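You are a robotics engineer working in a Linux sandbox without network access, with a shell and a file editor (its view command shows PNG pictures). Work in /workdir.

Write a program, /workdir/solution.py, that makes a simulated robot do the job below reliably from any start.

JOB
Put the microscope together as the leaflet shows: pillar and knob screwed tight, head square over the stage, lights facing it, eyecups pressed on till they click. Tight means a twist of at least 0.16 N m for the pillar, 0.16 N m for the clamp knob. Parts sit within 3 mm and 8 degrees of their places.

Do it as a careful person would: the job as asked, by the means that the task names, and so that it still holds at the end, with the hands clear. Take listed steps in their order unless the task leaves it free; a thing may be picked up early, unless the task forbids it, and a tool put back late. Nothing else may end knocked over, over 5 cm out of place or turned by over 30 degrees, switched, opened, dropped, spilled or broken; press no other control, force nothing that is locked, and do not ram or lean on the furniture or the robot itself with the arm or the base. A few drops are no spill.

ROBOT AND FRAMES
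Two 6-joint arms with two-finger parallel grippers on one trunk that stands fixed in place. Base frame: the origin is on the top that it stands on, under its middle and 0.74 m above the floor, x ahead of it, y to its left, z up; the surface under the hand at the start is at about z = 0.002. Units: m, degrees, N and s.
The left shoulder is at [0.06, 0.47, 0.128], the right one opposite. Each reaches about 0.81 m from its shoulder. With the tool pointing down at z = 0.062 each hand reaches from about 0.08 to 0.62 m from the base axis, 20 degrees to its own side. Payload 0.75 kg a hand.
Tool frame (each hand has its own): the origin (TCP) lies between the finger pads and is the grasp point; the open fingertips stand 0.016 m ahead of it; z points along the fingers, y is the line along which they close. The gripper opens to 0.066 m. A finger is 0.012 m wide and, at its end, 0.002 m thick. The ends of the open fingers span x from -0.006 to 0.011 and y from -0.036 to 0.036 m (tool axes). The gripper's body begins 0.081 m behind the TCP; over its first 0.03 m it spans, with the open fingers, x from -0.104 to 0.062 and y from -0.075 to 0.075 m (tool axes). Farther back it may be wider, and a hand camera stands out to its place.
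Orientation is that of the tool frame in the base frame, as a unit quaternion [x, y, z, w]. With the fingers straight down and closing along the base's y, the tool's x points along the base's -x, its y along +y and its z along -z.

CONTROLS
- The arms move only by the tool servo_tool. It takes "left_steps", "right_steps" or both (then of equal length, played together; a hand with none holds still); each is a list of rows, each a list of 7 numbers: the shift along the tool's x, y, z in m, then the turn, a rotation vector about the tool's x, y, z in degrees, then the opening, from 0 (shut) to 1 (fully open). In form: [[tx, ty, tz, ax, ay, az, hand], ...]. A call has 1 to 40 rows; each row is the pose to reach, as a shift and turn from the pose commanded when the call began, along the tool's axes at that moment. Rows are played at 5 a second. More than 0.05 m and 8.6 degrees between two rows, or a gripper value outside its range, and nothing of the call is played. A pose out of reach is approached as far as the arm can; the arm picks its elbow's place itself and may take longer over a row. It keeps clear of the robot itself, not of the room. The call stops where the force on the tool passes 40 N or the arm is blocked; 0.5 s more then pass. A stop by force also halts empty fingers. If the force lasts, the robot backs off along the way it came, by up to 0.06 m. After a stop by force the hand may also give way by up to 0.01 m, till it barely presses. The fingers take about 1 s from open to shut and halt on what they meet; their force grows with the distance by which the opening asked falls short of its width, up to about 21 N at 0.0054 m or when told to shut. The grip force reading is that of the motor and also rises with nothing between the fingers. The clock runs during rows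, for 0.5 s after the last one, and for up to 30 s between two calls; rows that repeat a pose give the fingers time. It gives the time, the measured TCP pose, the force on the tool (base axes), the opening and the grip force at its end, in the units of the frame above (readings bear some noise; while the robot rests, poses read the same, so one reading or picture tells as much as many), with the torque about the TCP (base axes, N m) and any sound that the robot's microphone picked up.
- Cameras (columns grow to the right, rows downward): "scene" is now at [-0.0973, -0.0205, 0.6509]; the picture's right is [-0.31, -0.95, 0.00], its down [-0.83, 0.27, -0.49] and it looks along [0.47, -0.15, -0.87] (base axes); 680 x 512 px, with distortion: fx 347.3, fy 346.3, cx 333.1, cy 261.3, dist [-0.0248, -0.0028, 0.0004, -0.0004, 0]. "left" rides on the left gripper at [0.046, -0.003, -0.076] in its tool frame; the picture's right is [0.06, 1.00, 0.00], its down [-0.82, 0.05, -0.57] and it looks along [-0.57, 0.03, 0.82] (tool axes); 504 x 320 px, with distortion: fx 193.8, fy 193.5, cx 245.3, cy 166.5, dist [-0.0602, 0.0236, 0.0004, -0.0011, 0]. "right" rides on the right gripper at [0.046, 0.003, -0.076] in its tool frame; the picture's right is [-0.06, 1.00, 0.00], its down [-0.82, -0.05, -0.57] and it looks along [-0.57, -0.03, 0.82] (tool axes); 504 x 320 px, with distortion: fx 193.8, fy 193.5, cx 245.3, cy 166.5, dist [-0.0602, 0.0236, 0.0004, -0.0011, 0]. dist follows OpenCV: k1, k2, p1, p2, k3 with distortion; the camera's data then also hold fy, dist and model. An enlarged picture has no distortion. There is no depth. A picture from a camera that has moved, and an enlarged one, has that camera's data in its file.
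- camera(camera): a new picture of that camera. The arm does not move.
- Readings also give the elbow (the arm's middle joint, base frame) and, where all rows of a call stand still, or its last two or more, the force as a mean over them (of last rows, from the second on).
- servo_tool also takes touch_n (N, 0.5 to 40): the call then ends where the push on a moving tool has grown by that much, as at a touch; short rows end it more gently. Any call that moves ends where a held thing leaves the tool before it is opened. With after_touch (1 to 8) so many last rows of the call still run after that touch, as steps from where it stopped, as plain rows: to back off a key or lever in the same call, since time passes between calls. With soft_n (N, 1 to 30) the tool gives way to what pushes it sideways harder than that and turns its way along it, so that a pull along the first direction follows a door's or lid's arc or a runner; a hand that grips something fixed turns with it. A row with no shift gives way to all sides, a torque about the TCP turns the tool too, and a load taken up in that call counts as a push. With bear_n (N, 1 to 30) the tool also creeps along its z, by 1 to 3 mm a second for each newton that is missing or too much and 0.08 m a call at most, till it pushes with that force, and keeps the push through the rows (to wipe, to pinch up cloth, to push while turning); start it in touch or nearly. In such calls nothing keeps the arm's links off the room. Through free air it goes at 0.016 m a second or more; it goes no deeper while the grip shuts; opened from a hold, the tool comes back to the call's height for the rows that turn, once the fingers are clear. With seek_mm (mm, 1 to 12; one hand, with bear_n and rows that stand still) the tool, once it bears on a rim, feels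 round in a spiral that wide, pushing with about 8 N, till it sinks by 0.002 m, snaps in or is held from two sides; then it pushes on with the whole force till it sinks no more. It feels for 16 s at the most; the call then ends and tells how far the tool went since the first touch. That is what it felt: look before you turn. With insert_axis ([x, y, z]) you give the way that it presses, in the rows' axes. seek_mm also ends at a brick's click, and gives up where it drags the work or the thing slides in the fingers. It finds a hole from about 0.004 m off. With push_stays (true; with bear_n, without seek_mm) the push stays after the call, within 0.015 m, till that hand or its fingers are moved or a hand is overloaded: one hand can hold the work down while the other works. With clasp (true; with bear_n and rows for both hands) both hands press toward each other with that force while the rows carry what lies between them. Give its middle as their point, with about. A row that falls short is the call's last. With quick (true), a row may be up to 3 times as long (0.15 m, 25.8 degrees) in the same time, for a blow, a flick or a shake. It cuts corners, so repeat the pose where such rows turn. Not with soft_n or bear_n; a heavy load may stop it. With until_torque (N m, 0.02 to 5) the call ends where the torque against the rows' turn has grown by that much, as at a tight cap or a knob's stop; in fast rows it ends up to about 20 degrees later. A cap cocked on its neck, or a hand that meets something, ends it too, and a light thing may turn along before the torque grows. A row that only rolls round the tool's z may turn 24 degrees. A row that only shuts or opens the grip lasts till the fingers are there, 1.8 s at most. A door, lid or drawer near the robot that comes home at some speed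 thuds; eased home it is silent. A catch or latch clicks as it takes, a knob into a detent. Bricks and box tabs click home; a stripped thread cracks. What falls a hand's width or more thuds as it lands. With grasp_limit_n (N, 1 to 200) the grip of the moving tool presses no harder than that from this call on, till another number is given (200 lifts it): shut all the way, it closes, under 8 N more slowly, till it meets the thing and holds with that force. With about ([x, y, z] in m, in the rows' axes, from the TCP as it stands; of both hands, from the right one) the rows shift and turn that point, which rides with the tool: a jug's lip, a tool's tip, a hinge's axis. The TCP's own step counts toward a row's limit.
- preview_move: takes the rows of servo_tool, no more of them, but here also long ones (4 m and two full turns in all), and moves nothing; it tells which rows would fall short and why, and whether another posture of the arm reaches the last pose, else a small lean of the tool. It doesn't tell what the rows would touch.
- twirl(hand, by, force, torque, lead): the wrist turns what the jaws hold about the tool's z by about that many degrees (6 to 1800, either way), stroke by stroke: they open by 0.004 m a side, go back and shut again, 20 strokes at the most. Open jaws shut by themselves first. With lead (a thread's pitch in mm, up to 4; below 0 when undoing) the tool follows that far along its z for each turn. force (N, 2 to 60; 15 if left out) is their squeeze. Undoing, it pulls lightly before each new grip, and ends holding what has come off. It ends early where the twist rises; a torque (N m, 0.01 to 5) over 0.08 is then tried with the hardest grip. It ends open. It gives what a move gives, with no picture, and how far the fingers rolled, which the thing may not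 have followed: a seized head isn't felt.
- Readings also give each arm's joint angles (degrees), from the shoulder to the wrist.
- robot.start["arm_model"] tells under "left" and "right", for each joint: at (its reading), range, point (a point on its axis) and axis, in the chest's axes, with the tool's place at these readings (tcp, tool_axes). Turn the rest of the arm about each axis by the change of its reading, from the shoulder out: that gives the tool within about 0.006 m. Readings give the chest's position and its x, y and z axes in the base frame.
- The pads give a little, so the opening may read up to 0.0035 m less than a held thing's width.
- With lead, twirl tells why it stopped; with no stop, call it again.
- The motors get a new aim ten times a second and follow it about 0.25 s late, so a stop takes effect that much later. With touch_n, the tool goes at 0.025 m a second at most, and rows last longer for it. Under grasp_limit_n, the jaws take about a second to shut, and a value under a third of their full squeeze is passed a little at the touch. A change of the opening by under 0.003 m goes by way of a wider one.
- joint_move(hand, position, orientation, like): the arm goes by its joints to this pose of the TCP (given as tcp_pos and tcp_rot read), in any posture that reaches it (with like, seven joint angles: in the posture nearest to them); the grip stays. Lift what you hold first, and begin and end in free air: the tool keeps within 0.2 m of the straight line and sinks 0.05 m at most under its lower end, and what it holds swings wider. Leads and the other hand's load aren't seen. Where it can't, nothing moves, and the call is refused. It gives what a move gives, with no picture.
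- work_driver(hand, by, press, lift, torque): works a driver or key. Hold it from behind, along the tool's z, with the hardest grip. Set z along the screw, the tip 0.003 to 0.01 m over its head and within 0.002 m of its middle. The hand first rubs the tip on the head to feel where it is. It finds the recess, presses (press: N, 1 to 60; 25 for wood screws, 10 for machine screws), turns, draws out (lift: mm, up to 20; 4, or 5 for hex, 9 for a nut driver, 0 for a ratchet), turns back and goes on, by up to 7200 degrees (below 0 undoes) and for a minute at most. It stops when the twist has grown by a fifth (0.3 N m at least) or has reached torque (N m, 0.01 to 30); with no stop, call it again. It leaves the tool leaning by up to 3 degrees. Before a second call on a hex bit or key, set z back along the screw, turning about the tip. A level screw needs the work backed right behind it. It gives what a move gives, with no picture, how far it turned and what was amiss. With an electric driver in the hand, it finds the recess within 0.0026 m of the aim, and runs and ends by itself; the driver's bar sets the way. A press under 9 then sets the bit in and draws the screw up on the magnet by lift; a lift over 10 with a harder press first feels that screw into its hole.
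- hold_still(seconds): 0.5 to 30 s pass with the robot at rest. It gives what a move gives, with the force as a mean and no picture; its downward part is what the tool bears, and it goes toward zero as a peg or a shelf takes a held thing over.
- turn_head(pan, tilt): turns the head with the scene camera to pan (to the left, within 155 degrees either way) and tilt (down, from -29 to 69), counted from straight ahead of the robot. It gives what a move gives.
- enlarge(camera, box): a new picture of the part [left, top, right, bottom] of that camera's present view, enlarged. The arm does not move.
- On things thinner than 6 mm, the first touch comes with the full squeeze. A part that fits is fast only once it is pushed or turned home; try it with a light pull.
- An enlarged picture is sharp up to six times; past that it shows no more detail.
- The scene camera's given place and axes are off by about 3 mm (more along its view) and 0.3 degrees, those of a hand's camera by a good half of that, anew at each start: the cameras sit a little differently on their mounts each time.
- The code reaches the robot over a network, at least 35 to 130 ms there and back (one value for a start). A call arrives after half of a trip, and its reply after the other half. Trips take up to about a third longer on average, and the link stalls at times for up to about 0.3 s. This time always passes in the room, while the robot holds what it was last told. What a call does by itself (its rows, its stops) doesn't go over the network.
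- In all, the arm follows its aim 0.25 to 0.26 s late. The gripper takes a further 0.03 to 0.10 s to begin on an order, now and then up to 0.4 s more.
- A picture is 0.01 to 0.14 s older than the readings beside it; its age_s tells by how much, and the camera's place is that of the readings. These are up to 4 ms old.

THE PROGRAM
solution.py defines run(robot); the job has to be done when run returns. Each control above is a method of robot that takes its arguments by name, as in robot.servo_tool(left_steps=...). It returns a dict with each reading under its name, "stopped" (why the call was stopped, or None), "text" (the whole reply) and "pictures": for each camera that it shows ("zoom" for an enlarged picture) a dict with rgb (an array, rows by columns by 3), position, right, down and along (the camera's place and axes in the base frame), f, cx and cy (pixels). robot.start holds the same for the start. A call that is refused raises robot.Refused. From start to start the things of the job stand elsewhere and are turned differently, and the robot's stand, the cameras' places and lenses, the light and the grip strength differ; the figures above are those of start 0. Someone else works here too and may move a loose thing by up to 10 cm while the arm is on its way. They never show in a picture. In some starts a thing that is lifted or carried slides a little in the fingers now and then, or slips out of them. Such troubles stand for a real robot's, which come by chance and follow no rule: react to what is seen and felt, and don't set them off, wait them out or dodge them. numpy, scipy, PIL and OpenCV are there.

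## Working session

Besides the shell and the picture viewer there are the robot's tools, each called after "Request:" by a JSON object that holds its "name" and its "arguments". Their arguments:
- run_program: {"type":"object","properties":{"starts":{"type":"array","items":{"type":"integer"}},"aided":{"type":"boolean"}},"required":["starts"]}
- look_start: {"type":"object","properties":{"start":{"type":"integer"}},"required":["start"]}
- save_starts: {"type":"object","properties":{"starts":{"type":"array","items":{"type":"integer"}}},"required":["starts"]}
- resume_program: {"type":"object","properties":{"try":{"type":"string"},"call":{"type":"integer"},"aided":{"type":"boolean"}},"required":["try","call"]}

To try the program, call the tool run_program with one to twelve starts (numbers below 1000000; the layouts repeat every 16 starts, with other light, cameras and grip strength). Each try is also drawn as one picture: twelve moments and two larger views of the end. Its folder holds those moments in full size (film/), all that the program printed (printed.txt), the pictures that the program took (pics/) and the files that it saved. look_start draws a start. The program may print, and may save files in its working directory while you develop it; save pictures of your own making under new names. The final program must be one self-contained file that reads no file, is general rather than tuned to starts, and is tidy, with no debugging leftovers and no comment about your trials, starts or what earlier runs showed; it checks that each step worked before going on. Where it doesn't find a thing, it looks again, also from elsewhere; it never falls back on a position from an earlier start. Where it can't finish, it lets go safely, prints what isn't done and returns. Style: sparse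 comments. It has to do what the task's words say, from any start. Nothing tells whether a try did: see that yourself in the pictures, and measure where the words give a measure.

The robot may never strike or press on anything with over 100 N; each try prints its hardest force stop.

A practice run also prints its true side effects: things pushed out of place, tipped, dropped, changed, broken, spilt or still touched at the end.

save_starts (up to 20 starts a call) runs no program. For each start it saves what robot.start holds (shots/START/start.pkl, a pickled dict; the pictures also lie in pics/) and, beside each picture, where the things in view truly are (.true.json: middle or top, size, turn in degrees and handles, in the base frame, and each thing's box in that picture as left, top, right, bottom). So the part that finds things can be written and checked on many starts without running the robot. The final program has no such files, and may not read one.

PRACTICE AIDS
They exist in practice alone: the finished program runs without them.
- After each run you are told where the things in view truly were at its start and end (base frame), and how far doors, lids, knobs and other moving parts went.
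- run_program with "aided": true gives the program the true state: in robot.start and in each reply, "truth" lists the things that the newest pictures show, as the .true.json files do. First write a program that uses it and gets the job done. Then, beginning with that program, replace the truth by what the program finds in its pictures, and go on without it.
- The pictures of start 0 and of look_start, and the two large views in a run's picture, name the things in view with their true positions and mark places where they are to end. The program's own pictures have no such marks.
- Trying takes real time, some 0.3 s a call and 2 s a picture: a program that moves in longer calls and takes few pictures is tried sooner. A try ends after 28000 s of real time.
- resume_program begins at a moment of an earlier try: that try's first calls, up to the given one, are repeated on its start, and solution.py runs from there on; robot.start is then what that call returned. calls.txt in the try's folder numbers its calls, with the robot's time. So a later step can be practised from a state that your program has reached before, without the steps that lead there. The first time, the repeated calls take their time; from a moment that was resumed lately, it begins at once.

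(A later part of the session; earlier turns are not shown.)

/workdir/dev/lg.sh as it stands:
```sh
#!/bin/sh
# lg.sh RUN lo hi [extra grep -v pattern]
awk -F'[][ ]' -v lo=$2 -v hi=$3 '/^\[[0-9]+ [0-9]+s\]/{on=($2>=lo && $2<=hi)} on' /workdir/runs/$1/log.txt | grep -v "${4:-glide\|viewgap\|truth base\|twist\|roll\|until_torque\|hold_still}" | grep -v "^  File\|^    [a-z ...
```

```bash
cd /workdir; for f in runs/03[1236]_start*/log.txt; do grep -B4 "\] catches" $f | grep "glide \[0. 0. 4.\]" | sed 's/.*-> \[\([^]]*\)\].*F \[\([^]]*\)\]/\1 \2/' | awk '{printf "%.1f/%.0f ", 4-$3, $6}'; done; echo; W=150 dev/lg.sh 036_start114 378 530 "viewgap\|glide\|twist\|servo_tool\|hold_still\|look\|plan" | head -40
```

```text
1.1/-17 0.1/-17 0.1/-18 -0.1/-17 1.2/-16 0.2/-14 0.7/-15 0.1/-13 1.4/-17 0.1/-12 0.3/-20 0.1/-19 2.1/-18 0.1/-14 0.5/-15 0.3/-14 0.0/-16 0.3/-18 0.2/-16 0.1/-11 0.5/-16 0.1/-7 1.4/-17 0.3/-14 0.2/-18 0.1/-20 -0.1/-18 0.2/-17 0.5/-16 0.1/-16 0.0/-16 0.2/-15 0.1/-18 5.4/-3 4.9/-4 4.6/-4 -0.1/-18 0.8/-18 1.3/-15 0.1/-19 0.3/-16 0.5/-16 1.4/-19 0.1/-16 0.3/-17 0.1/-12 0.6/-15 0.1/-9 2.3/-17 0.2/-16 0.5/-16 0.1/-11 0.7/-18 0.2/-20 0.1/-15 0.0/-14 1.0/-16 0.1/-11 0.0/-18 0.2/-20 0.5/-16 2.2/-15 0.2/-14 
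[378 564s] pick pillar width 29.3 of 30.0 cpu 4
[380 567s] roll False q5 -159 T [ 319.9 -182.2  109.3] tq -0.09 F [ 0.1 -0.2  1.7] w 41.1 
[383 573s] roll False q5 159 T [ 319.7 -184.   112.4] tq 0.1 F [ 3.3  1.5 -0.1] w 29.7 
[385 578s] roll False q5 -158 T [ 319.3 -183.9  112.9] tq -0.04 F [ 2.9  1.9 -0.3] w 40.8 
[388 585s] roll False q5 159 T [ 320.  -183.7  110.1] tq 0.07 F [-2.9 -2.   0.3] w 29.0 
[390 590s] roll False q5 -159 T [ 322.2 -182.7  110.7] tq -0.03 F [-0.9 -0.1 -0.2] w 41.2 
[395 596s] roll False q5 -60 T [ 321.1 -187.5  109. ] tq 0.12 F [-1.  -1.8  1.3] w 29.2 
[397 599s] roll False q5 -158 T [ 323.3 -185.   109.3] tq -0.07 F [ 1.1  0.5 -1.2] w 41.1 
[400 602s] tighten from 1044.2318779533086 
[426 622s] tighten (False, np.float64(1147.8949040455968), [0.11, 0.1, 0.07, 0.12], '') 
[428 625s] roll False q5 -159 T [ 319.2 -183.   110. ] tq -0.06 F [ 0.4  0.9 -0.7] w 41.3 
[431 628s] RECOVER Refused('the rows must be a list of 1 to 40 entries') _answer:53 < call:67 < call:2339 < servo:931 < roll:976 < stroke:2034 < screw
[450 645s] review missing [] 
[450 645s] ==== REFASTEN pillar
[462 666s] pick pillar width 29.3 of 30.0 cpu 6
[464 668s] roll False q5 -159 T [ 318.6 -183.3  107. ] tq -0.05 F [-0.5  0.5  0.4] w 41.4 
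[467 684s] roll False q5 160 T [ 322.1 -179.6  112.6] tq 0.16 F [ 3.9  2.3 -0.6] w 28.6 
[469 688s] roll False q5 -159 T [ 319.9 -180.9  113.4] tq -0.03 F [-0.2 -0.6 -0.7] w 40.4 
[472 691s] RECOVER Refused('the rows must be a list of 1 to 40 entries') _answer:53 < call:67 < call:2339 < servo:931 < roll:976 < stroke:2034 < screw
[491 708s] review missing [] 
[491 708s] ==== REFASTEN pillar
[503 724s] pick pillar width 29.4 of 30.0 cpu 4
[505 728s] roll False q5 -159 T [ 321.1 -184.7  105.9] tq -0.03 F [-0.4 -1.   0.1] w 41.4 
[508 741s] roll True q5 59 T [ 322.  -182.6  113.5] tq -0.08 F [ 0.  -1.   0.6] w 29.7 
[510 745s] roll False q5 -161 T [ 322.7 -182.   113.6] tq -0.03 F [1.8 1.8 0.5] w 40.5 
[514 749s] tighten from 1685.78310484449 
[528 760s] tighten (True, np.float64(1685.78310484449), [0.11, 0.1, 0.07, 0.12, 0.16], '') 
[529 761s] screw True 
```

```bash
cd /workdir && wc -l src/*.py && cat src/k_job.py
```

```text
    98 src/a_geom.py
    40 src/b_kin.py
   162 src/c_mesh.py
    77 src/d_parts.py
   224 src/e_view.py
   200 src/f_scan.py
   242 src/g_arm.py
   307 src/h_plan.py
   358 src/i_bench.py
   226 src/j_hands.py
   393 src/k_job.py
  2327 total


# ---------------------------------------------------------------- the job

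TURNS = {'pillar': 3, 'knob': 6}
TWIST = {'pillar': 0.27, 'knob': 0.22}  # N m at which the tightening ends
WRIST = 160
MOST_SETBACKS, MOST_SHUFFLES, MOST_MOVES = 14, 12, 80


def place(x, y, z, yaw=0):
    return pose(rot(EZ, yaw), vec(x, y, z) * MM)


class Seat:
    """Where a part belongs on its host, and the heights over that at which it enters and at which it rests unforced."""

    def __init__(self, kind, below, local, entry, rest=0.0):
        self.kind, self.below, self.local, self.entry, self.rest = kind, below, local, entry * MM, rest * MM
        self.part, self.locked, self.turned = None, False, 0.0

    @property
    def fast(self):
        return self.part is not None and (self.locked or not self.rest)

    @property
    def T(self):
        return (self.below.part or self.below).T @ self.local

    @property
    def ideal(self):
        """The seat's pose when all that is below it stands square."""
        return self.below.ideal @ self.local if self.below else self.part.T

    def miss(self, part, ideal=False):
        """How far the part is off this seat: its shift, and its tilt and turn in degrees."""
        d = inv(self.ideal if ideal else self.T) @ part.T
        turn = 0 if self.kind in ROUND else wrap(2 * heading(d[:3, 0])) / 2 if self.kind == 'head' else heading(d[:3, 0])
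        return d[:3, 3], angle(d[:3, 2], EZ), turn

    def holds(self, part):
        offset, tilt, turn = self.miss(part)
        offset[2] -= np.clip(offset[2], -2.5 * MM, self.rest)
        if self.kind == 'bracket':
            offset, turn = offset + rot(EZ, turn) @ SLEEVE - SLEEVE, 0
        return norm(offset) < 2.6 * MM and tilt < 6 and abs(turn) < (20 if self.kind == 'light' else 7)

    def askew(self, mm):
        offset, _, turn = self.miss(self.part, ideal=True)
        return abs(offset[0]) > mm * MM or abs(turn) > 2 * mm


def seats_on(base):
    """The leaflet's steps, each a list of seats."""
    ground = Seat('base', None, None, 0)
    ground.part = base
    bracket = Seat('bracket', ground, place(0, STAGE, 115.3), 53)
    head = Seat('head', bracket, place(0, 0, -11.5), 42.3)
    eyepieces = [Seat('eyepiece', head, place(x, 0, 84.2), 18.8) for x in (-TUBE, TUBE)]
    return [[Seat('plate', ground, place(0, STAGE, 18.7), 2.5)],
            [Seat('light', ground, place(x, STAGE, 19.8, yaw), 9) for x, yaw in ((SOCKET, 180), (-SOCKET, 0))],
            [Seat('pillar', ground, place(0, STUD, 20.7), 10, 4.5)],
            [bracket], [Seat('knob', ground, place(0, STUD, 160), 9, 8)], [head], eyepieces,
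            [Seat('eyecup', seat, place(0, 0, 32.8), 6.4, 3) for seat in eyepieces]]


class Job(Handler):
    def __init__(self, robot):
        super().__init__(robot)
        self.steps = seats_on(self.base)
        self.seats = [seat for step in self.steps for seat in step]
        self.head = next(seat for seat in self.seats if seat.kind == 'head')
        self.bracket = self.head.below
        self.intent, self.latest, self.squarings, self.shuffles = None, None, 0, 0

    def guesses(self):
        seats = [s for s in self.seats if not s.part and s.below.part in self.parts]
        swivels = [turned(self.bracket.T, EZ, a, apply(self.bracket.T, SLEEVE)) for a in range(5, 360, 5) if self.bracket.part]
        return super().guesses() + [(s.kind, s.T, 0.15) for s in seats] + [('bracket', T, 0.15) for T in swivels]

    def take_stock(self):
        """Notes which seats are filled."""
        for seat in self.seats:
            if seat.part and (seat.part.parent is None or not seat.below.part):
                seat.part.attach(None)
                seat.part = None
            if not seat.part and seat.below.part in self.parts:
                for part in self.loose():
                    if part.kind == seat.kind and seat.holds(part) and not seat.part:
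                        part.attach(seat.below.part)
                        seat.part = part

    def regrip(self, arm, T, newtons):
        """Lets go of a screwed part, winds the wrist back, and takes hold again at this tool pose."""
        arm.grip(arm.grasp.width + 0.011)
        arm.roll(-WRIST)
        arm.settle(pose(tool_axes(-EZ, arm.T[:3, 1]), T[:3, 3]), 1.3)
        arm.grip(0, newtons)

    def stroke(self, arm, seat, to, stride=23):
        """Turns the part along its thread; tells whether it met resistance."""
        before = arm.q[5]
        stopped = arm.roll(to, stride, until_torque=0.1)
        seat.turned += arm.q[5] - before
        arm.drags += [] if stopped else [arm.torque[2]]
        return stopped

    def catches(self, arm, seat):
        """Starts the thread, and tries it with a light pull."""
        self.stroke(arm, seat, WRIST, 12)
        T = arm.T
        arm.glide(raised(T, 0.004), 0.003, touching=True)
        caught = arm.T[2, 3] < T[2, 3] + 2.2 * MM
        arm.relax()
        return caught

    def tighten(self, arm, seat):
        """Turns on in small steps till the twist at rest stays high."""
        twists, start = [0, 0], arm.q[5]
        while arm.q[5] < start + 100 or np.mean(twists[-2:]) > 0.08:
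            twists.append(arm.twist(4 if np.mean(twists[-2:]) < 0.05 else 1.5 if twists[-1] < 0.35 else 0))
            stalled = len(twists) > 14 and np.mean(twists[-12:]) > 0.2
            if stalled or np.mean(twists[-3:]) > TWIST[seat.kind] and min(twists[-3:]) > 0.17:
                return True
            if len(twists) > 70:
                break
        seat.turned += arm.q[5] - start
        return False

    def screw(self, arm, seat):
        """Runs the part down its thread, stroke by stroke, and tightens it."""
        whole, stopped = 360 * TURNS[seat.kind], False
        grip = seat.T @ shift(0, 0, arm.grasp.tool[2, 3])
        for _ in range(TURNS[seat.kind] + 7):
            left = whole - seat.turned
            near = stopped or -40 < left < 50
            self.regrip(arm, raised(grip, max(left, 0) / whole * seat.rest), 200 if near else 8)
            if near and self.tighten(arm, seat):
                arm.grip(arm.grasp.opening)
                return True
            stopped = not near and self.stroke(arm, seat, min(WRIST, arm.q[5] + left - 35) if left > 0 else WRIST, 23 if left > 0 else 8)
        return False

    def click(self, arm):
        for newtons in (8, 12, 16):
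            if not arm.clicked:
                arm.press(newtons)
        return arm.clicked

    def square(self, arm, seat):
        """Swings the head and the bracket square over the stage, by the seated part in the hand."""
        part, head = arm.held, self.head
        arm.relax()
        for _ in range(3):
            self.look(arm, {part: held_doubt(arm, 0.2)} | stack_doubts(seat.below.part), np.vstack([corners(part), corners(head.part)]))
            if not head.askew(0.8):
                break
            offset, _, turn = head.miss(head.part, ideal=True)
            swivel, stud = wrap(heading(SLEEVE - offset) - 90), apply(head.ideal, SLEEVE)
            arc = [turned(turned(arm.T, EZ, share * (swivel - turn), head.part.T[:3, 3]), EZ, -share * swivel, stud)
                   for share in np.linspace(0, 1, int(abs(swivel) / 6) + 2)[1:]]
            for T in arc[:-1]:
                arm.glide(T, 0.005, touching=True)
            arm.settle(arc[-1], 0.7, part.local[:3, 3])
            self.bracket.part.T = turned(self.bracket.part.T, EZ, -swivel, stud)

    def insert(self, arm, seat, goal):
        """Puts the held part into its seat, or on its thread."""
        part, host, screwed = arm.held, seat.below.part, seat.kind in SCREWED
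        local = inv(host.T) @ goal
        if screwed:
            local = local @ pose(rot(EZ, arm.near(goal @ inv(part.local))[5] + WRIST - 10))
        height = lambda: seat.miss(part)[0][2]
        enough, snug = seat.rest + max(2.5 * MM, (seat.entry - seat.rest) / 2), seat.rest + 0.005
        for attempt in range(3):
            self.hover(arm, host, local, seat.entry + 0.008)
            if screwed and angle(part.local[:3, 2], -EZ) > 4.5 + len(self.shunned):
                raise Trouble(f'the {seat.kind} sits crooked in the fingers')
            arm.clicked, seat.locked, seat.turned = False, False, 0.0
            self.lower(arm, host, local, seat.entry, seat.rest, 3 if screwed else 5)
            if attempt and height() > enough:
                arm.press(6, seek_mm=6)
            for newtons in (6, 12):
                if snug < height() < enough:
                    arm.press(newtons, seek_mm=6)
            down = height() < (enough if attempt == 2 else min(enough, snug))
            if down and (self.catches(arm, seat) if screwed else not seat.rest or self.click(arm)):
                return
            arm.relax()
            self.lift(arm, seat.entry + 0.012 - height())
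        raise Trouble(f'the {seat.kind} does not go in')

    def fasten(self, arm, seat):
        """Screws, presses or swings the part home if it needs that, lets go, and looks whether it sits right."""
        part, seat.part = arm.held, arm.held
        if not seat.fast:
            seat.locked = self.screw(arm, seat) if seat.kind in SCREWED else self.click(arm)
        if seat is self.head or seat.kind == 'eyecup' and self.squarings:
            self.square(arm, seat)
        self.let_go(arm, seat.below.part)
        hanging, height = part.local, seat.miss(part)[0][2]
        subjects = {part: doubt(0.4, 0.4) if seat.locked else doubt(2, 3)} | stack_doubts(seat.below.part)
        part.local = seat.local if seat.locked else raised(hanging, -np.clip(height - seat.rest, 0, None))
        try:
            self.look(arm, subjects, corners(part))
        except Lost:
            part.local = part.local if seat.locked else hanging
            self.look(arm, subjects, corners(part))
        if not seat.locked and not seat.holds(part):
            part.attach(None)
            raise Trouble(f'the {seat.kind} does not sit right')
        if not seat.fast:
            raise Trouble(f'the {seat.kind} is not fast yet')

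    def refasten(self, seat):
        site = Site(self.room(seat.part), seat.part, twins(seat.kind, seat.part.T))
        move = best_move(site, Anywhere(), self.holds(seat.part)[1])
        if not move.arm:
            raise Trouble(f'the {seat.kind} cannot be taken')
        self.pick(seat.part, move)
        move.arm.clicked = False
        self.fasten(move.arm, seat)

    def size_up(self, part):
        if part not in self.inspected and (part.kind in SQUAT + ('light',) or part.T[2, 2] < 0.999):
            self.inspect(part)

    def swap(self, part, seats):
        """A move that puts the first light into the other socket, if the second one can then be fitted."""
        for taken in (s for s in self.seats if s.kind == part.kind == 'light' and s.part):
            first, before = taken.part, taken.part.T
            first.T = seats[0].T
            works = self.plan(part, [taken.T])[1].arm
            first.T = before
            _, move, direct = self.plan(first, [seats[0].T])
            if works and direct and move.arm:
                first.attach(None)
                taken.part = None
                return first, move, True
        return None

    def choose(self, seats):
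        """The next move toward filling one of these empty seats: a part, its move, and whether that leads to a seat."""
        kind = seats[0].kind
        parts = sorted((p for p in self.loose() if p.kind == kind), key=lambda p: (p is not self.latest, len(self.resting_on(p))))
        for other in self.resting_on(parts[0]):
            self.size_up(other)
            move = self.aside(other)
            if move.arm:
                return other, move, False
        for part in parts:
            self.size_up(part)
            elsewhere = [s for s in seats if norm(s.miss(part)[0]) > 0.01] or seats
            _, move, direct = self.plan(part, [T for s in elsewhere for T in twins(kind, s.T)])
            if move.arm:
                return part, move, direct
        goals = [T for s in seats for T in twins(kind, s.T)]
        for cramped, part in itertools.product((False, True), parts):
            if part is self.latest and not cramped:
                choice = self.swap(part, seats)
                if choice:
                    return choice
                others = self.in_the_way(part, Body(part.mesh, goals[0]), lambda gone: self.plan(part, goals, gone)[1].arm)
            else:
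                others = itertools.chain([part], self.in_the_way(part, part, lambda gone: self.graspable(part, cramped, gone)))
            for other in others:
                move = self.aside(other, cramped)
                if move.arm:
                    return other, move, False
        if self.graspable(parts[0], True, []):
            raise Trouble(f'there is no place to turn the {kind}')
        return parts[0], Move(), False

    def next_move(self):
        """What to do next, as a method and its argument; None when all is done."""
        self.take_stock()
        for arm in self.arms.values():
            if arm.held:
                return self.put_aside, arm
        if self.base in self.missing:
            return self.search, 'base'
        for seats in self.steps:
            for seat in seats:
                if seat.part and not seat.fast:
                    return self.refasten, seat
            if not all(seat.part for seat in seats):
                return self.fill, [seat for seat in seats if not seat.part]
        if self.head.askew(1.6 + 0.2 * self.squarings) and self.squarings < 4:
            self.squarings += 1
            return self.refasten, self.steps[-1][self.squarings % 2]
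        return None

    def fill(self, seats):
        """Makes one move toward filling one of these seats."""
        if not any(p.kind == seats[0].kind for p in self.loose()):
            return self.search(seats[0].kind)
        part, move, direct = self.choose(seats)
        arm, self.shuffles = move.arm, 0 if direct else self.shuffles + 1
        if self.shuffles > MOST_SHUFFLES:
            raise Trouble(f'no way was found to bring the {seats[0].kind} to its place')
        if not arm:
            return self.drag(part)
        self.pick(part, move)
        self.latest = part
        self.lift(arm, max([0.03] + [s.entry + 0.012 for s in self.seats if s.below.part and norm(s.miss(part)[0]) < s.entry + 0.01 and s.kind == part.kind]))
        seat = min(seats, key=lambda s: norm(s.T[:3, 3] - move.end[:3, 3]))
        if norm(seat.T[:3, 3] - move.end[:3, 3]) > 0.005:
            return self.set_down(arm, move.end)
        self.insert(arm, seat, raised(move.end, -2 * MM))
        if direct:
            return self.fasten(arm, seat)
        self.let_go(arm)
        self.look(arm, {part: doubt(2, 3)}, corners(part))

    def withdraw(self, arm):
        """Gets the hand clear after a setback, leaving a seated part where it is."""
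        arm.read(self.robot.hold_still(seconds=0.5))
        part = arm.held
        seat = next((s for s in self.seats if part and s.part is part), None)
        if seat:
            self.let_go(arm, seat.below.part)
        elif part and arm.opening == 0 and not arm.slipped():
            arm.relax()
            self.lift(arm, 0.065)
        elif arm.grasp:
            if part:
                arm.held = None
                self.forget(part)
                if arm.width > 2 * MM:
                    arm.touch_down(2)
            arm.relax()
            arm.grip(max(arm.opening, arm.grasp.opening))
            if part or self.room().clearance(arm, arm.q) < 0.015:
                self.back_off(arm)

    def recover(self, trouble):
        if self.intent is not None:
            self.shunned.append(self.intent)
        self.intent = None
        for arm in self.arms.values():
            self.withdraw(arm)
        lost = getattr(trouble, 'part', None)
        kept = [self.base] + [seat.part for seat in self.seats if seat.locked] + [arm.held for arm in self.arms.values()]
        if lost in self.parts and lost not in kept + [p.parent for p in self.parts]:
            self.refuted.append(Body(lost.mesh, lost.T, kind=lost.kind))
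            self.forget(lost)
        self.review()

    def assemble(self):
        setbacks, trouble, checked = 0, None, False
        for _ in range(MOST_MOVES):
            try:
                if trouble:
                    self.recover(trouble)
                trouble = None
                move = self.next_move()
                if move:
                    checked = False
                    move[0](move[1])
                elif checked:
                    return
                else:
                    self.review()
                    checked = True
            except Misjudged:
                self.intent = None
            except (Trouble, self.robot.Refused) as error:
                print(f'Setback: {error}.')
                setbacks, trouble = setbacks + 1, error
                if setbacks > MOST_SETBACKS:
                    return

    def leave(self):
        """Empties the hands and takes them away."""
        for arm in self.arms.values():
            for action in self.withdraw, self.put_aside, self.park:
                try:
                    if arm.held or action == self.park:
                        action(arm)
                except (Trouble, self.robot.Refused) as error:
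                    print(f'While leaving: {error}.')


def run(robot):
    job = Job(robot)
    try:
        job.survey()
        job.assemble()
        job.leave()
    except (Trouble, robot.Refused) as error:
        print(f'Could not begin: {error}.')
    undone = [seat.kind for seat in job.seats if not seat.fast]
    print('Not fitted: ' + ', '.join(undone) + '.' if undone else 'The microscope is put together.')
```

```bash
cd /workdir && cat src/j_hands.py
```

```text
# ---------------------------------------------------------------- picking and placing

LEAN = {'pillar': 0, 'knob': 0, 'eyecup': 16, 'eyepiece': 23, 'head': 16, 'bracket': 16}
DETOUR, DRAG = 2.0, 0.05


class Misjudged(Exception):
    pass


def distance(a, b):
    return cKDTree(apply(a.T, a.mesh.skin)).query(apply(b.T, b.mesh.skin[::3]))[0].min()


class Handler(Bench):
    def stops(self, part, room, side=None, room_wanted=1):
        """Poses in which the part may be put down for a while, upright or with that side up, each with a cost."""
        up = EZ if side is None else side
        span = np.linalg.norm(apply(resting(part.kind, up), part.mesh.points)[:, :2], axis=1).max()
        places, bare = self.spots
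        free = np.array([room.free(np.array([p + EZ * z for z in (0.01, 0.04, 0.08)]), 16) for p in places])
        costs = room_wanted * ramp(free - span, 0.02 + 0.03 * room_wanted, 0.01) + 1.5 * ramp(bare - span, 0.012, -0.005)
        chosen = []
        for k in np.argsort(costs):
            if bare[k] > 0.6 * span and free[k] > span + 0.012 and all(norm(places[k] - places[j]) > 0.035 for j in chosen):
                chosen.append(k)
        yaws = [0] if part.kind in ROUND and side is None else range(0, 360, 30)
        return [(costs[k], twins(part.kind, resting(part.kind, up, yaw, places[k], TABLE))) for k in chosen[:40] for yaw in yaws]

    def holds(self, part, cramped=False):
        """The holds (an arm and a grasp each) for a part as it lies, and those of them that serve to fit it."""
        holds = [(arm, grasp) for grasp in grasps(part, cramped) for arm in self.arms.values()]
        return holds, [(arm, grasp) for arm, grasp in holds if abs(grasp.lean) <= LEAN.get(part.kind, 180) and grasp.cost < MAKESHIFT]

    def plan(self, part, goals, without=()):
        """The cost of taking the part to one of the goals, the first move of that, and whether it is the only one."""
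        room = self.room(part, *without)
        perches = [T @ pose(rot(EZ, a)) for T in goals for a in (90, 180, 270) if part.kind == 'light']
        start, end = Site(room, part, twins(part.kind, part.T)), Site(room, part, [raised(T, 2 * MM) for T in goals])
        holds, last = self.holds(part)
        direct = best_move(start, end, last)
        plans = [(direct.cost, direct, True)]
        if direct.cost > DETOUR + 0.5 and best_move(start, Anywhere(), holds).arm:
            ways = [(self.stops(part, room, lying_sides(part, part.T[2, :3])[0] if perches else None), last)] if not perches or part.T[2, 2] < 0.9 else []
            if perches:
                ways.append(([(1.0, [raised(T, 2 * MM)]) for T in perches], self.holds(Body(part.mesh, goals[0], kind=part.kind))[1]))
            for stops, onward in ways:
                limit = min(30, *(plan[0] - DETOUR for plan in plans))
                cost, move = best_detour(room, part, start, end, stops, holds, onward, limit)
                plans.append((cost + DETOUR, move, False))
        return min(plans, key=lambda plan: plan[0])

    def aside(self, part, cramped=False, hold=None):
        """A move that puts the part down in the open: upright, or so that it can be stood up from there, or else as it is."""
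        room, (holds, last) = self.room(part), self.holds(part, cramped)
        start, up = Site(room, part, twins(part.kind, part.T)), part.T[2, :3]
        if hold:
            start, up, holds = Anywhere(), -hold[1].tool[:3, 2], [hold]
        elif not best_move(start, Anywhere(), holds).arm:
            return Move()
        sides = lying_sides(part, up) if part.kind == 'light' else [None] + lying_sides(part, up) * int(up[2] < 0.9)
        for side in sides + [up] * int(part.kind != 'light' or up[2] < 0.9):
            stops = [(cost, poses) for cost, poses in self.stops(part, room, side, 3) if hold or norm(poses[0][:2, 3] - part.T[:2, 3]) > 0.07]
            onward = last if side is None else self.holds(Body(part.mesh, resting(part.kind, side), kind=part.kind), True)[0]
            onward = [(arm, grasp) for arm, grasp in onward if arm.side == 'right' and abs(grasp.lean) <= 60]
            move = best_detour(room, part, start, Anywhere(), stops, holds, holds if side is up else onward)[1]
            if move.arm:
                return move
        return Move()

    def resting_on(self, part):
        """The loose parts that would be lifted along with this one."""
        way = cKDTree(np.vstack([apply(raised(part.T, h), part.mesh.skin) for h in (0.005, 0.01, 0.02, 0.035)]))
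        return [p for p in self.loose() if p is not part and way.query(apply(p.T, p.mesh.skin), distance_upper_bound=0.01)[0].min() < 1.8 * MM]

    def graspable(self, part, cramped, without):
        site = Site(self.room(part, *without), part, twins(part.kind, part.T))
        return best_move(site, Anywhere(), self.holds(part, cramped)[0]).arm

    def in_the_way(self, part, spot, works):
        """The loose parts round a body without which a plan for the part works."""
        near = sorted((p for p in self.loose() if p is not part and distance(p, spot) < 0.14), key=lambda p: distance(p, spot))
        if near and works(near):
            for group in [[p] for p in near[:4]] + [near[:k] for k in range(2, len(near) + 1)]:
                if works(group):
                    yield from group

    def approach(self, part, move):
        """Goes to the part, looks at it closely, and puts the open fingers round it."""
        arm, grasp = move.arm, move.grasp
        self.take_turn(arm)
        part.T, arm.opening, arm.grasp = move.start, grasp.opening, grasp
        self.intent, earlier = grasp.tool_at(part), self.portrait(part)
        self.carry(arm, backed(self.intent, grasp.standoff))
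        self.watch()
        for distance in (grasp.standoff, 0.018):
            arm.settle(backed(grasp.tool_at(part), distance), 2.5)
            self.look(arm, stack_doubts(part) if part.parent else {part: lying_doubt(part) * 2}, corners(part), earlier, 0.5)
            if max(apart(part.kind, part.T, move.start) / 0.012, angle(part.T[2, :3], move.start[2, :3]) / 20) > 1:
                raise Misjudged
        T = grasp.tool_at(part)
        arm.settle(backed(T, 0.018), min(2.5, (grasp.opening - grasp.width) / MM / 4))
        arm.glide(backed(T, 0.006), 0.006)
        arm.settle(backed(T, 0.005), 1.2)
        arm.glide(T, 0.003, touching=True)

    def pick(self, part, move):
        arm, grasp = move.arm, move.grasp
        self.approach(part, move)
        arm.grip(0)
        if not 0.87 * grasp.width - 0.002 < arm.width < grasp.width + 0.003:
            raise Lost(part, 'was missed')
        part.attach(arm.hand)
        closing = part.local[1, :3] * (1, 1, 0) if part.kind in ROUND + ('light',) else grasp.closing
        point, R = apply(part.local, grasp.point * MM), swing(part.local[:3, :3] @ closing, EY)
        part.local, arm.held = pose(R, point * (1, 0, 1) - R @ point) @ part.local, part

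    def lift(self, arm, height):
        """Goes straight up that far, or as far as the arm can."""
        for share in (1, 0.75, 0.5, 0.25):
            if arm.line(arm.T, raised(arm.T, share * height), -3):
                return arm.glide(raised(arm.T, share * height), 0.008, touching=True)

    def hover(self, arm, host, seat, height):
        """Holds the part over its seat on the host, as both cameras see them."""
        part = arm.held
        target = lambda h: raised(host.T @ seat, h) @ inv(part.local)
        self.intent = target(0)
        self.carry(arm, target(height + 0.012))
        if not host.mesh:
            self.watch()
        for slip, h in ((1, height + 0.012), (0.15, height), (0.1, height)):
            arm.settle(target(h), 2)
            focus = np.vstack([corners(part), apply(host.T @ seat, part.mesh.points[::5])])
            self.look(arm, {part: held_doubt(arm, slip)} | stack_doubts(host), focus)
            q, d = arm.joints(target(4 * MM), 0), gap(arm.T, target(h))
            fingers, rest = (0, 0) if q is None else self.room(part).around(arm, q, (arm.grasp.opening, arm.width), TABLE - 1.5 * MM)
            if fingers < 0.9 * MM or rest < 3 * MM:
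                raise Trouble(f'the {part.kind} sits badly in the fingers')
            if (h == height or not host.mesh) and norm(d[:2]) < 3 * MM and np.degrees(norm(d[3:])) < 2.5:
                break

    def lower(self, arm, host, seat, entry, rest=0.0, newtons=5):
        """Lets the part down past the rim at the entry height; gives the height at which it came to rest."""
        part = arm.held
        target = lambda h: raised(host.T @ seat, h) @ inv(part.local)
        height = lambda: part.T[2, 3] - (host.T @ seat)[2, 3]
        arm.glide(target(entry + 0.005), 0.006)
        arm.settle(target(entry + 0.004), 0.9 if host.mesh else 2, part.local[:3, 3])
        goal = entry + 0.004
        while goal > rest and (goal > entry or height() < goal + 2.5 * MM):
            goal = max(goal - 0.008, rest - 0.001)
            arm.glide(target(goal), 0.003, touching=True)
        arm.touch_down(newtons)
        return height()

    def let_go(self, arm, parent=None):
        part, arm.held = arm.held, None
        part.attach(parent)
        arm.relax()
        arm.grip(arm.grasp.opening)
        self.back_off(arm)

    def back_off(self, arm):
        room = self.room()
        for share in (1, 0.75, 0.5, 0.25):
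            T = backed(arm.T, share * arm.grasp.standoff)
            line = arm.line(arm.T, T, -3)
            if line and room.around(arm, line[-1], (0,))[1] >= min(room.around(arm, arm.q, (0,))[1], 2 * MM):
                return arm.glide(T, 0.012)

    def set_down(self, arm, T):
        part, table = arm.held, Body()
        try:
            self.hover(arm, table, T, 0.01)
            if self.lower(arm, table, T, 0.002, newtons=2) > 0.008:
                raise Trouble(f'something is under the {part.kind}')
        except Lost as lost:
            if lost.part is not part:
                raise
            arm.touch_down(2)
        self.let_go(arm)
        part.T = shift((part.middle - apply(T, part.mesh.middle)) * (1, 1, 0)) @ T
        self.inspected = [p for p in self.inspected if p is not part]
        self.look(arm, {part: lying_doubt(part)}, corners(part), least=0.6)
        self.inspected.append(part)

    def drag(self, part):
        """Slides a part that cannot be pinched into the open, under the shut fingertips."""
        room, top, offers = self.room(part), part.middle + EZ * (apply(part.T, part.mesh.points)[:, 2].max() - part.middle[2]), []
        for arm, way, lean, yaw in itertools.product(self.arms.values(), map(level, range(0, 360, 20)), (0, 15, 30, 45), range(0, 360, 30)):
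            T = backed(pose(tool_axes(rot(np.cross(EZ, way), lean) @ -EZ, level(yaw)), top + (0.024 if part.kind == 'plate' else 0.006) * way), TIP * MM)
            stances = np.array([raised(T, 0.002), raised(T, 0.04), raised(shift(DRAG * way) @ T, 0.002)])
            q, outside = arm.reach(stances, 6), off_body(arm.side, stances).min()
            if outside > 0 and np.ptp(q, axis=0).max() < 45:
                ahead = room.free(apply(shift(DRAG * way) @ part.T, part.mesh.skin))
                offers.append((min(outside, ahead, *(min(room.around(arm, at, (0,))) for at in q)) - lean * 1e-5, arm, T, way))
        clear, arm, T, way = max(offers, key=lambda offer: offer[0], default=(0, None, None, None))
        if clear < 2 * MM:
            raise Lost(part, 'cannot be taken')
        self.take_turn(arm)
        arm.opening, earlier = WIDEST, self.portrait(part)
        self.carry(arm, raised(T, 0.04))
        self.look(arm, {part: lying_doubt(part)}, corners(part), earlier, 0.3)
        T = shift((part.middle - top) * (1, 1, 0)) @ T
        arm.grip(0)
        arm.glide(raised(T, 0.006), 0.008)
        arm.settle(raised(T, 0.005), 1.2)
        arm.press(3)
        arm.press(3, 10, DRAG * way)
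        arm.relax()
        self.lift(arm, 0.06)
        part.T = shift(DRAG * way) @ part.T
        self.review()

    def put_aside(self, arm):
        """Puts down what the hand holds, as it holds it now."""
        for drop in (0, 0.008, 0.02):
            grasp = copy(arm.grasp)
            grasp.tool = backed(inv(arm.held.local), drop)
            move = self.aside(arm.held, hold=(arm, grasp))
            if move.arm:
                return self.set_down(arm, raised(move.end, drop))
        raise Trouble(f'there is no place for the {arm.held.kind}')
```

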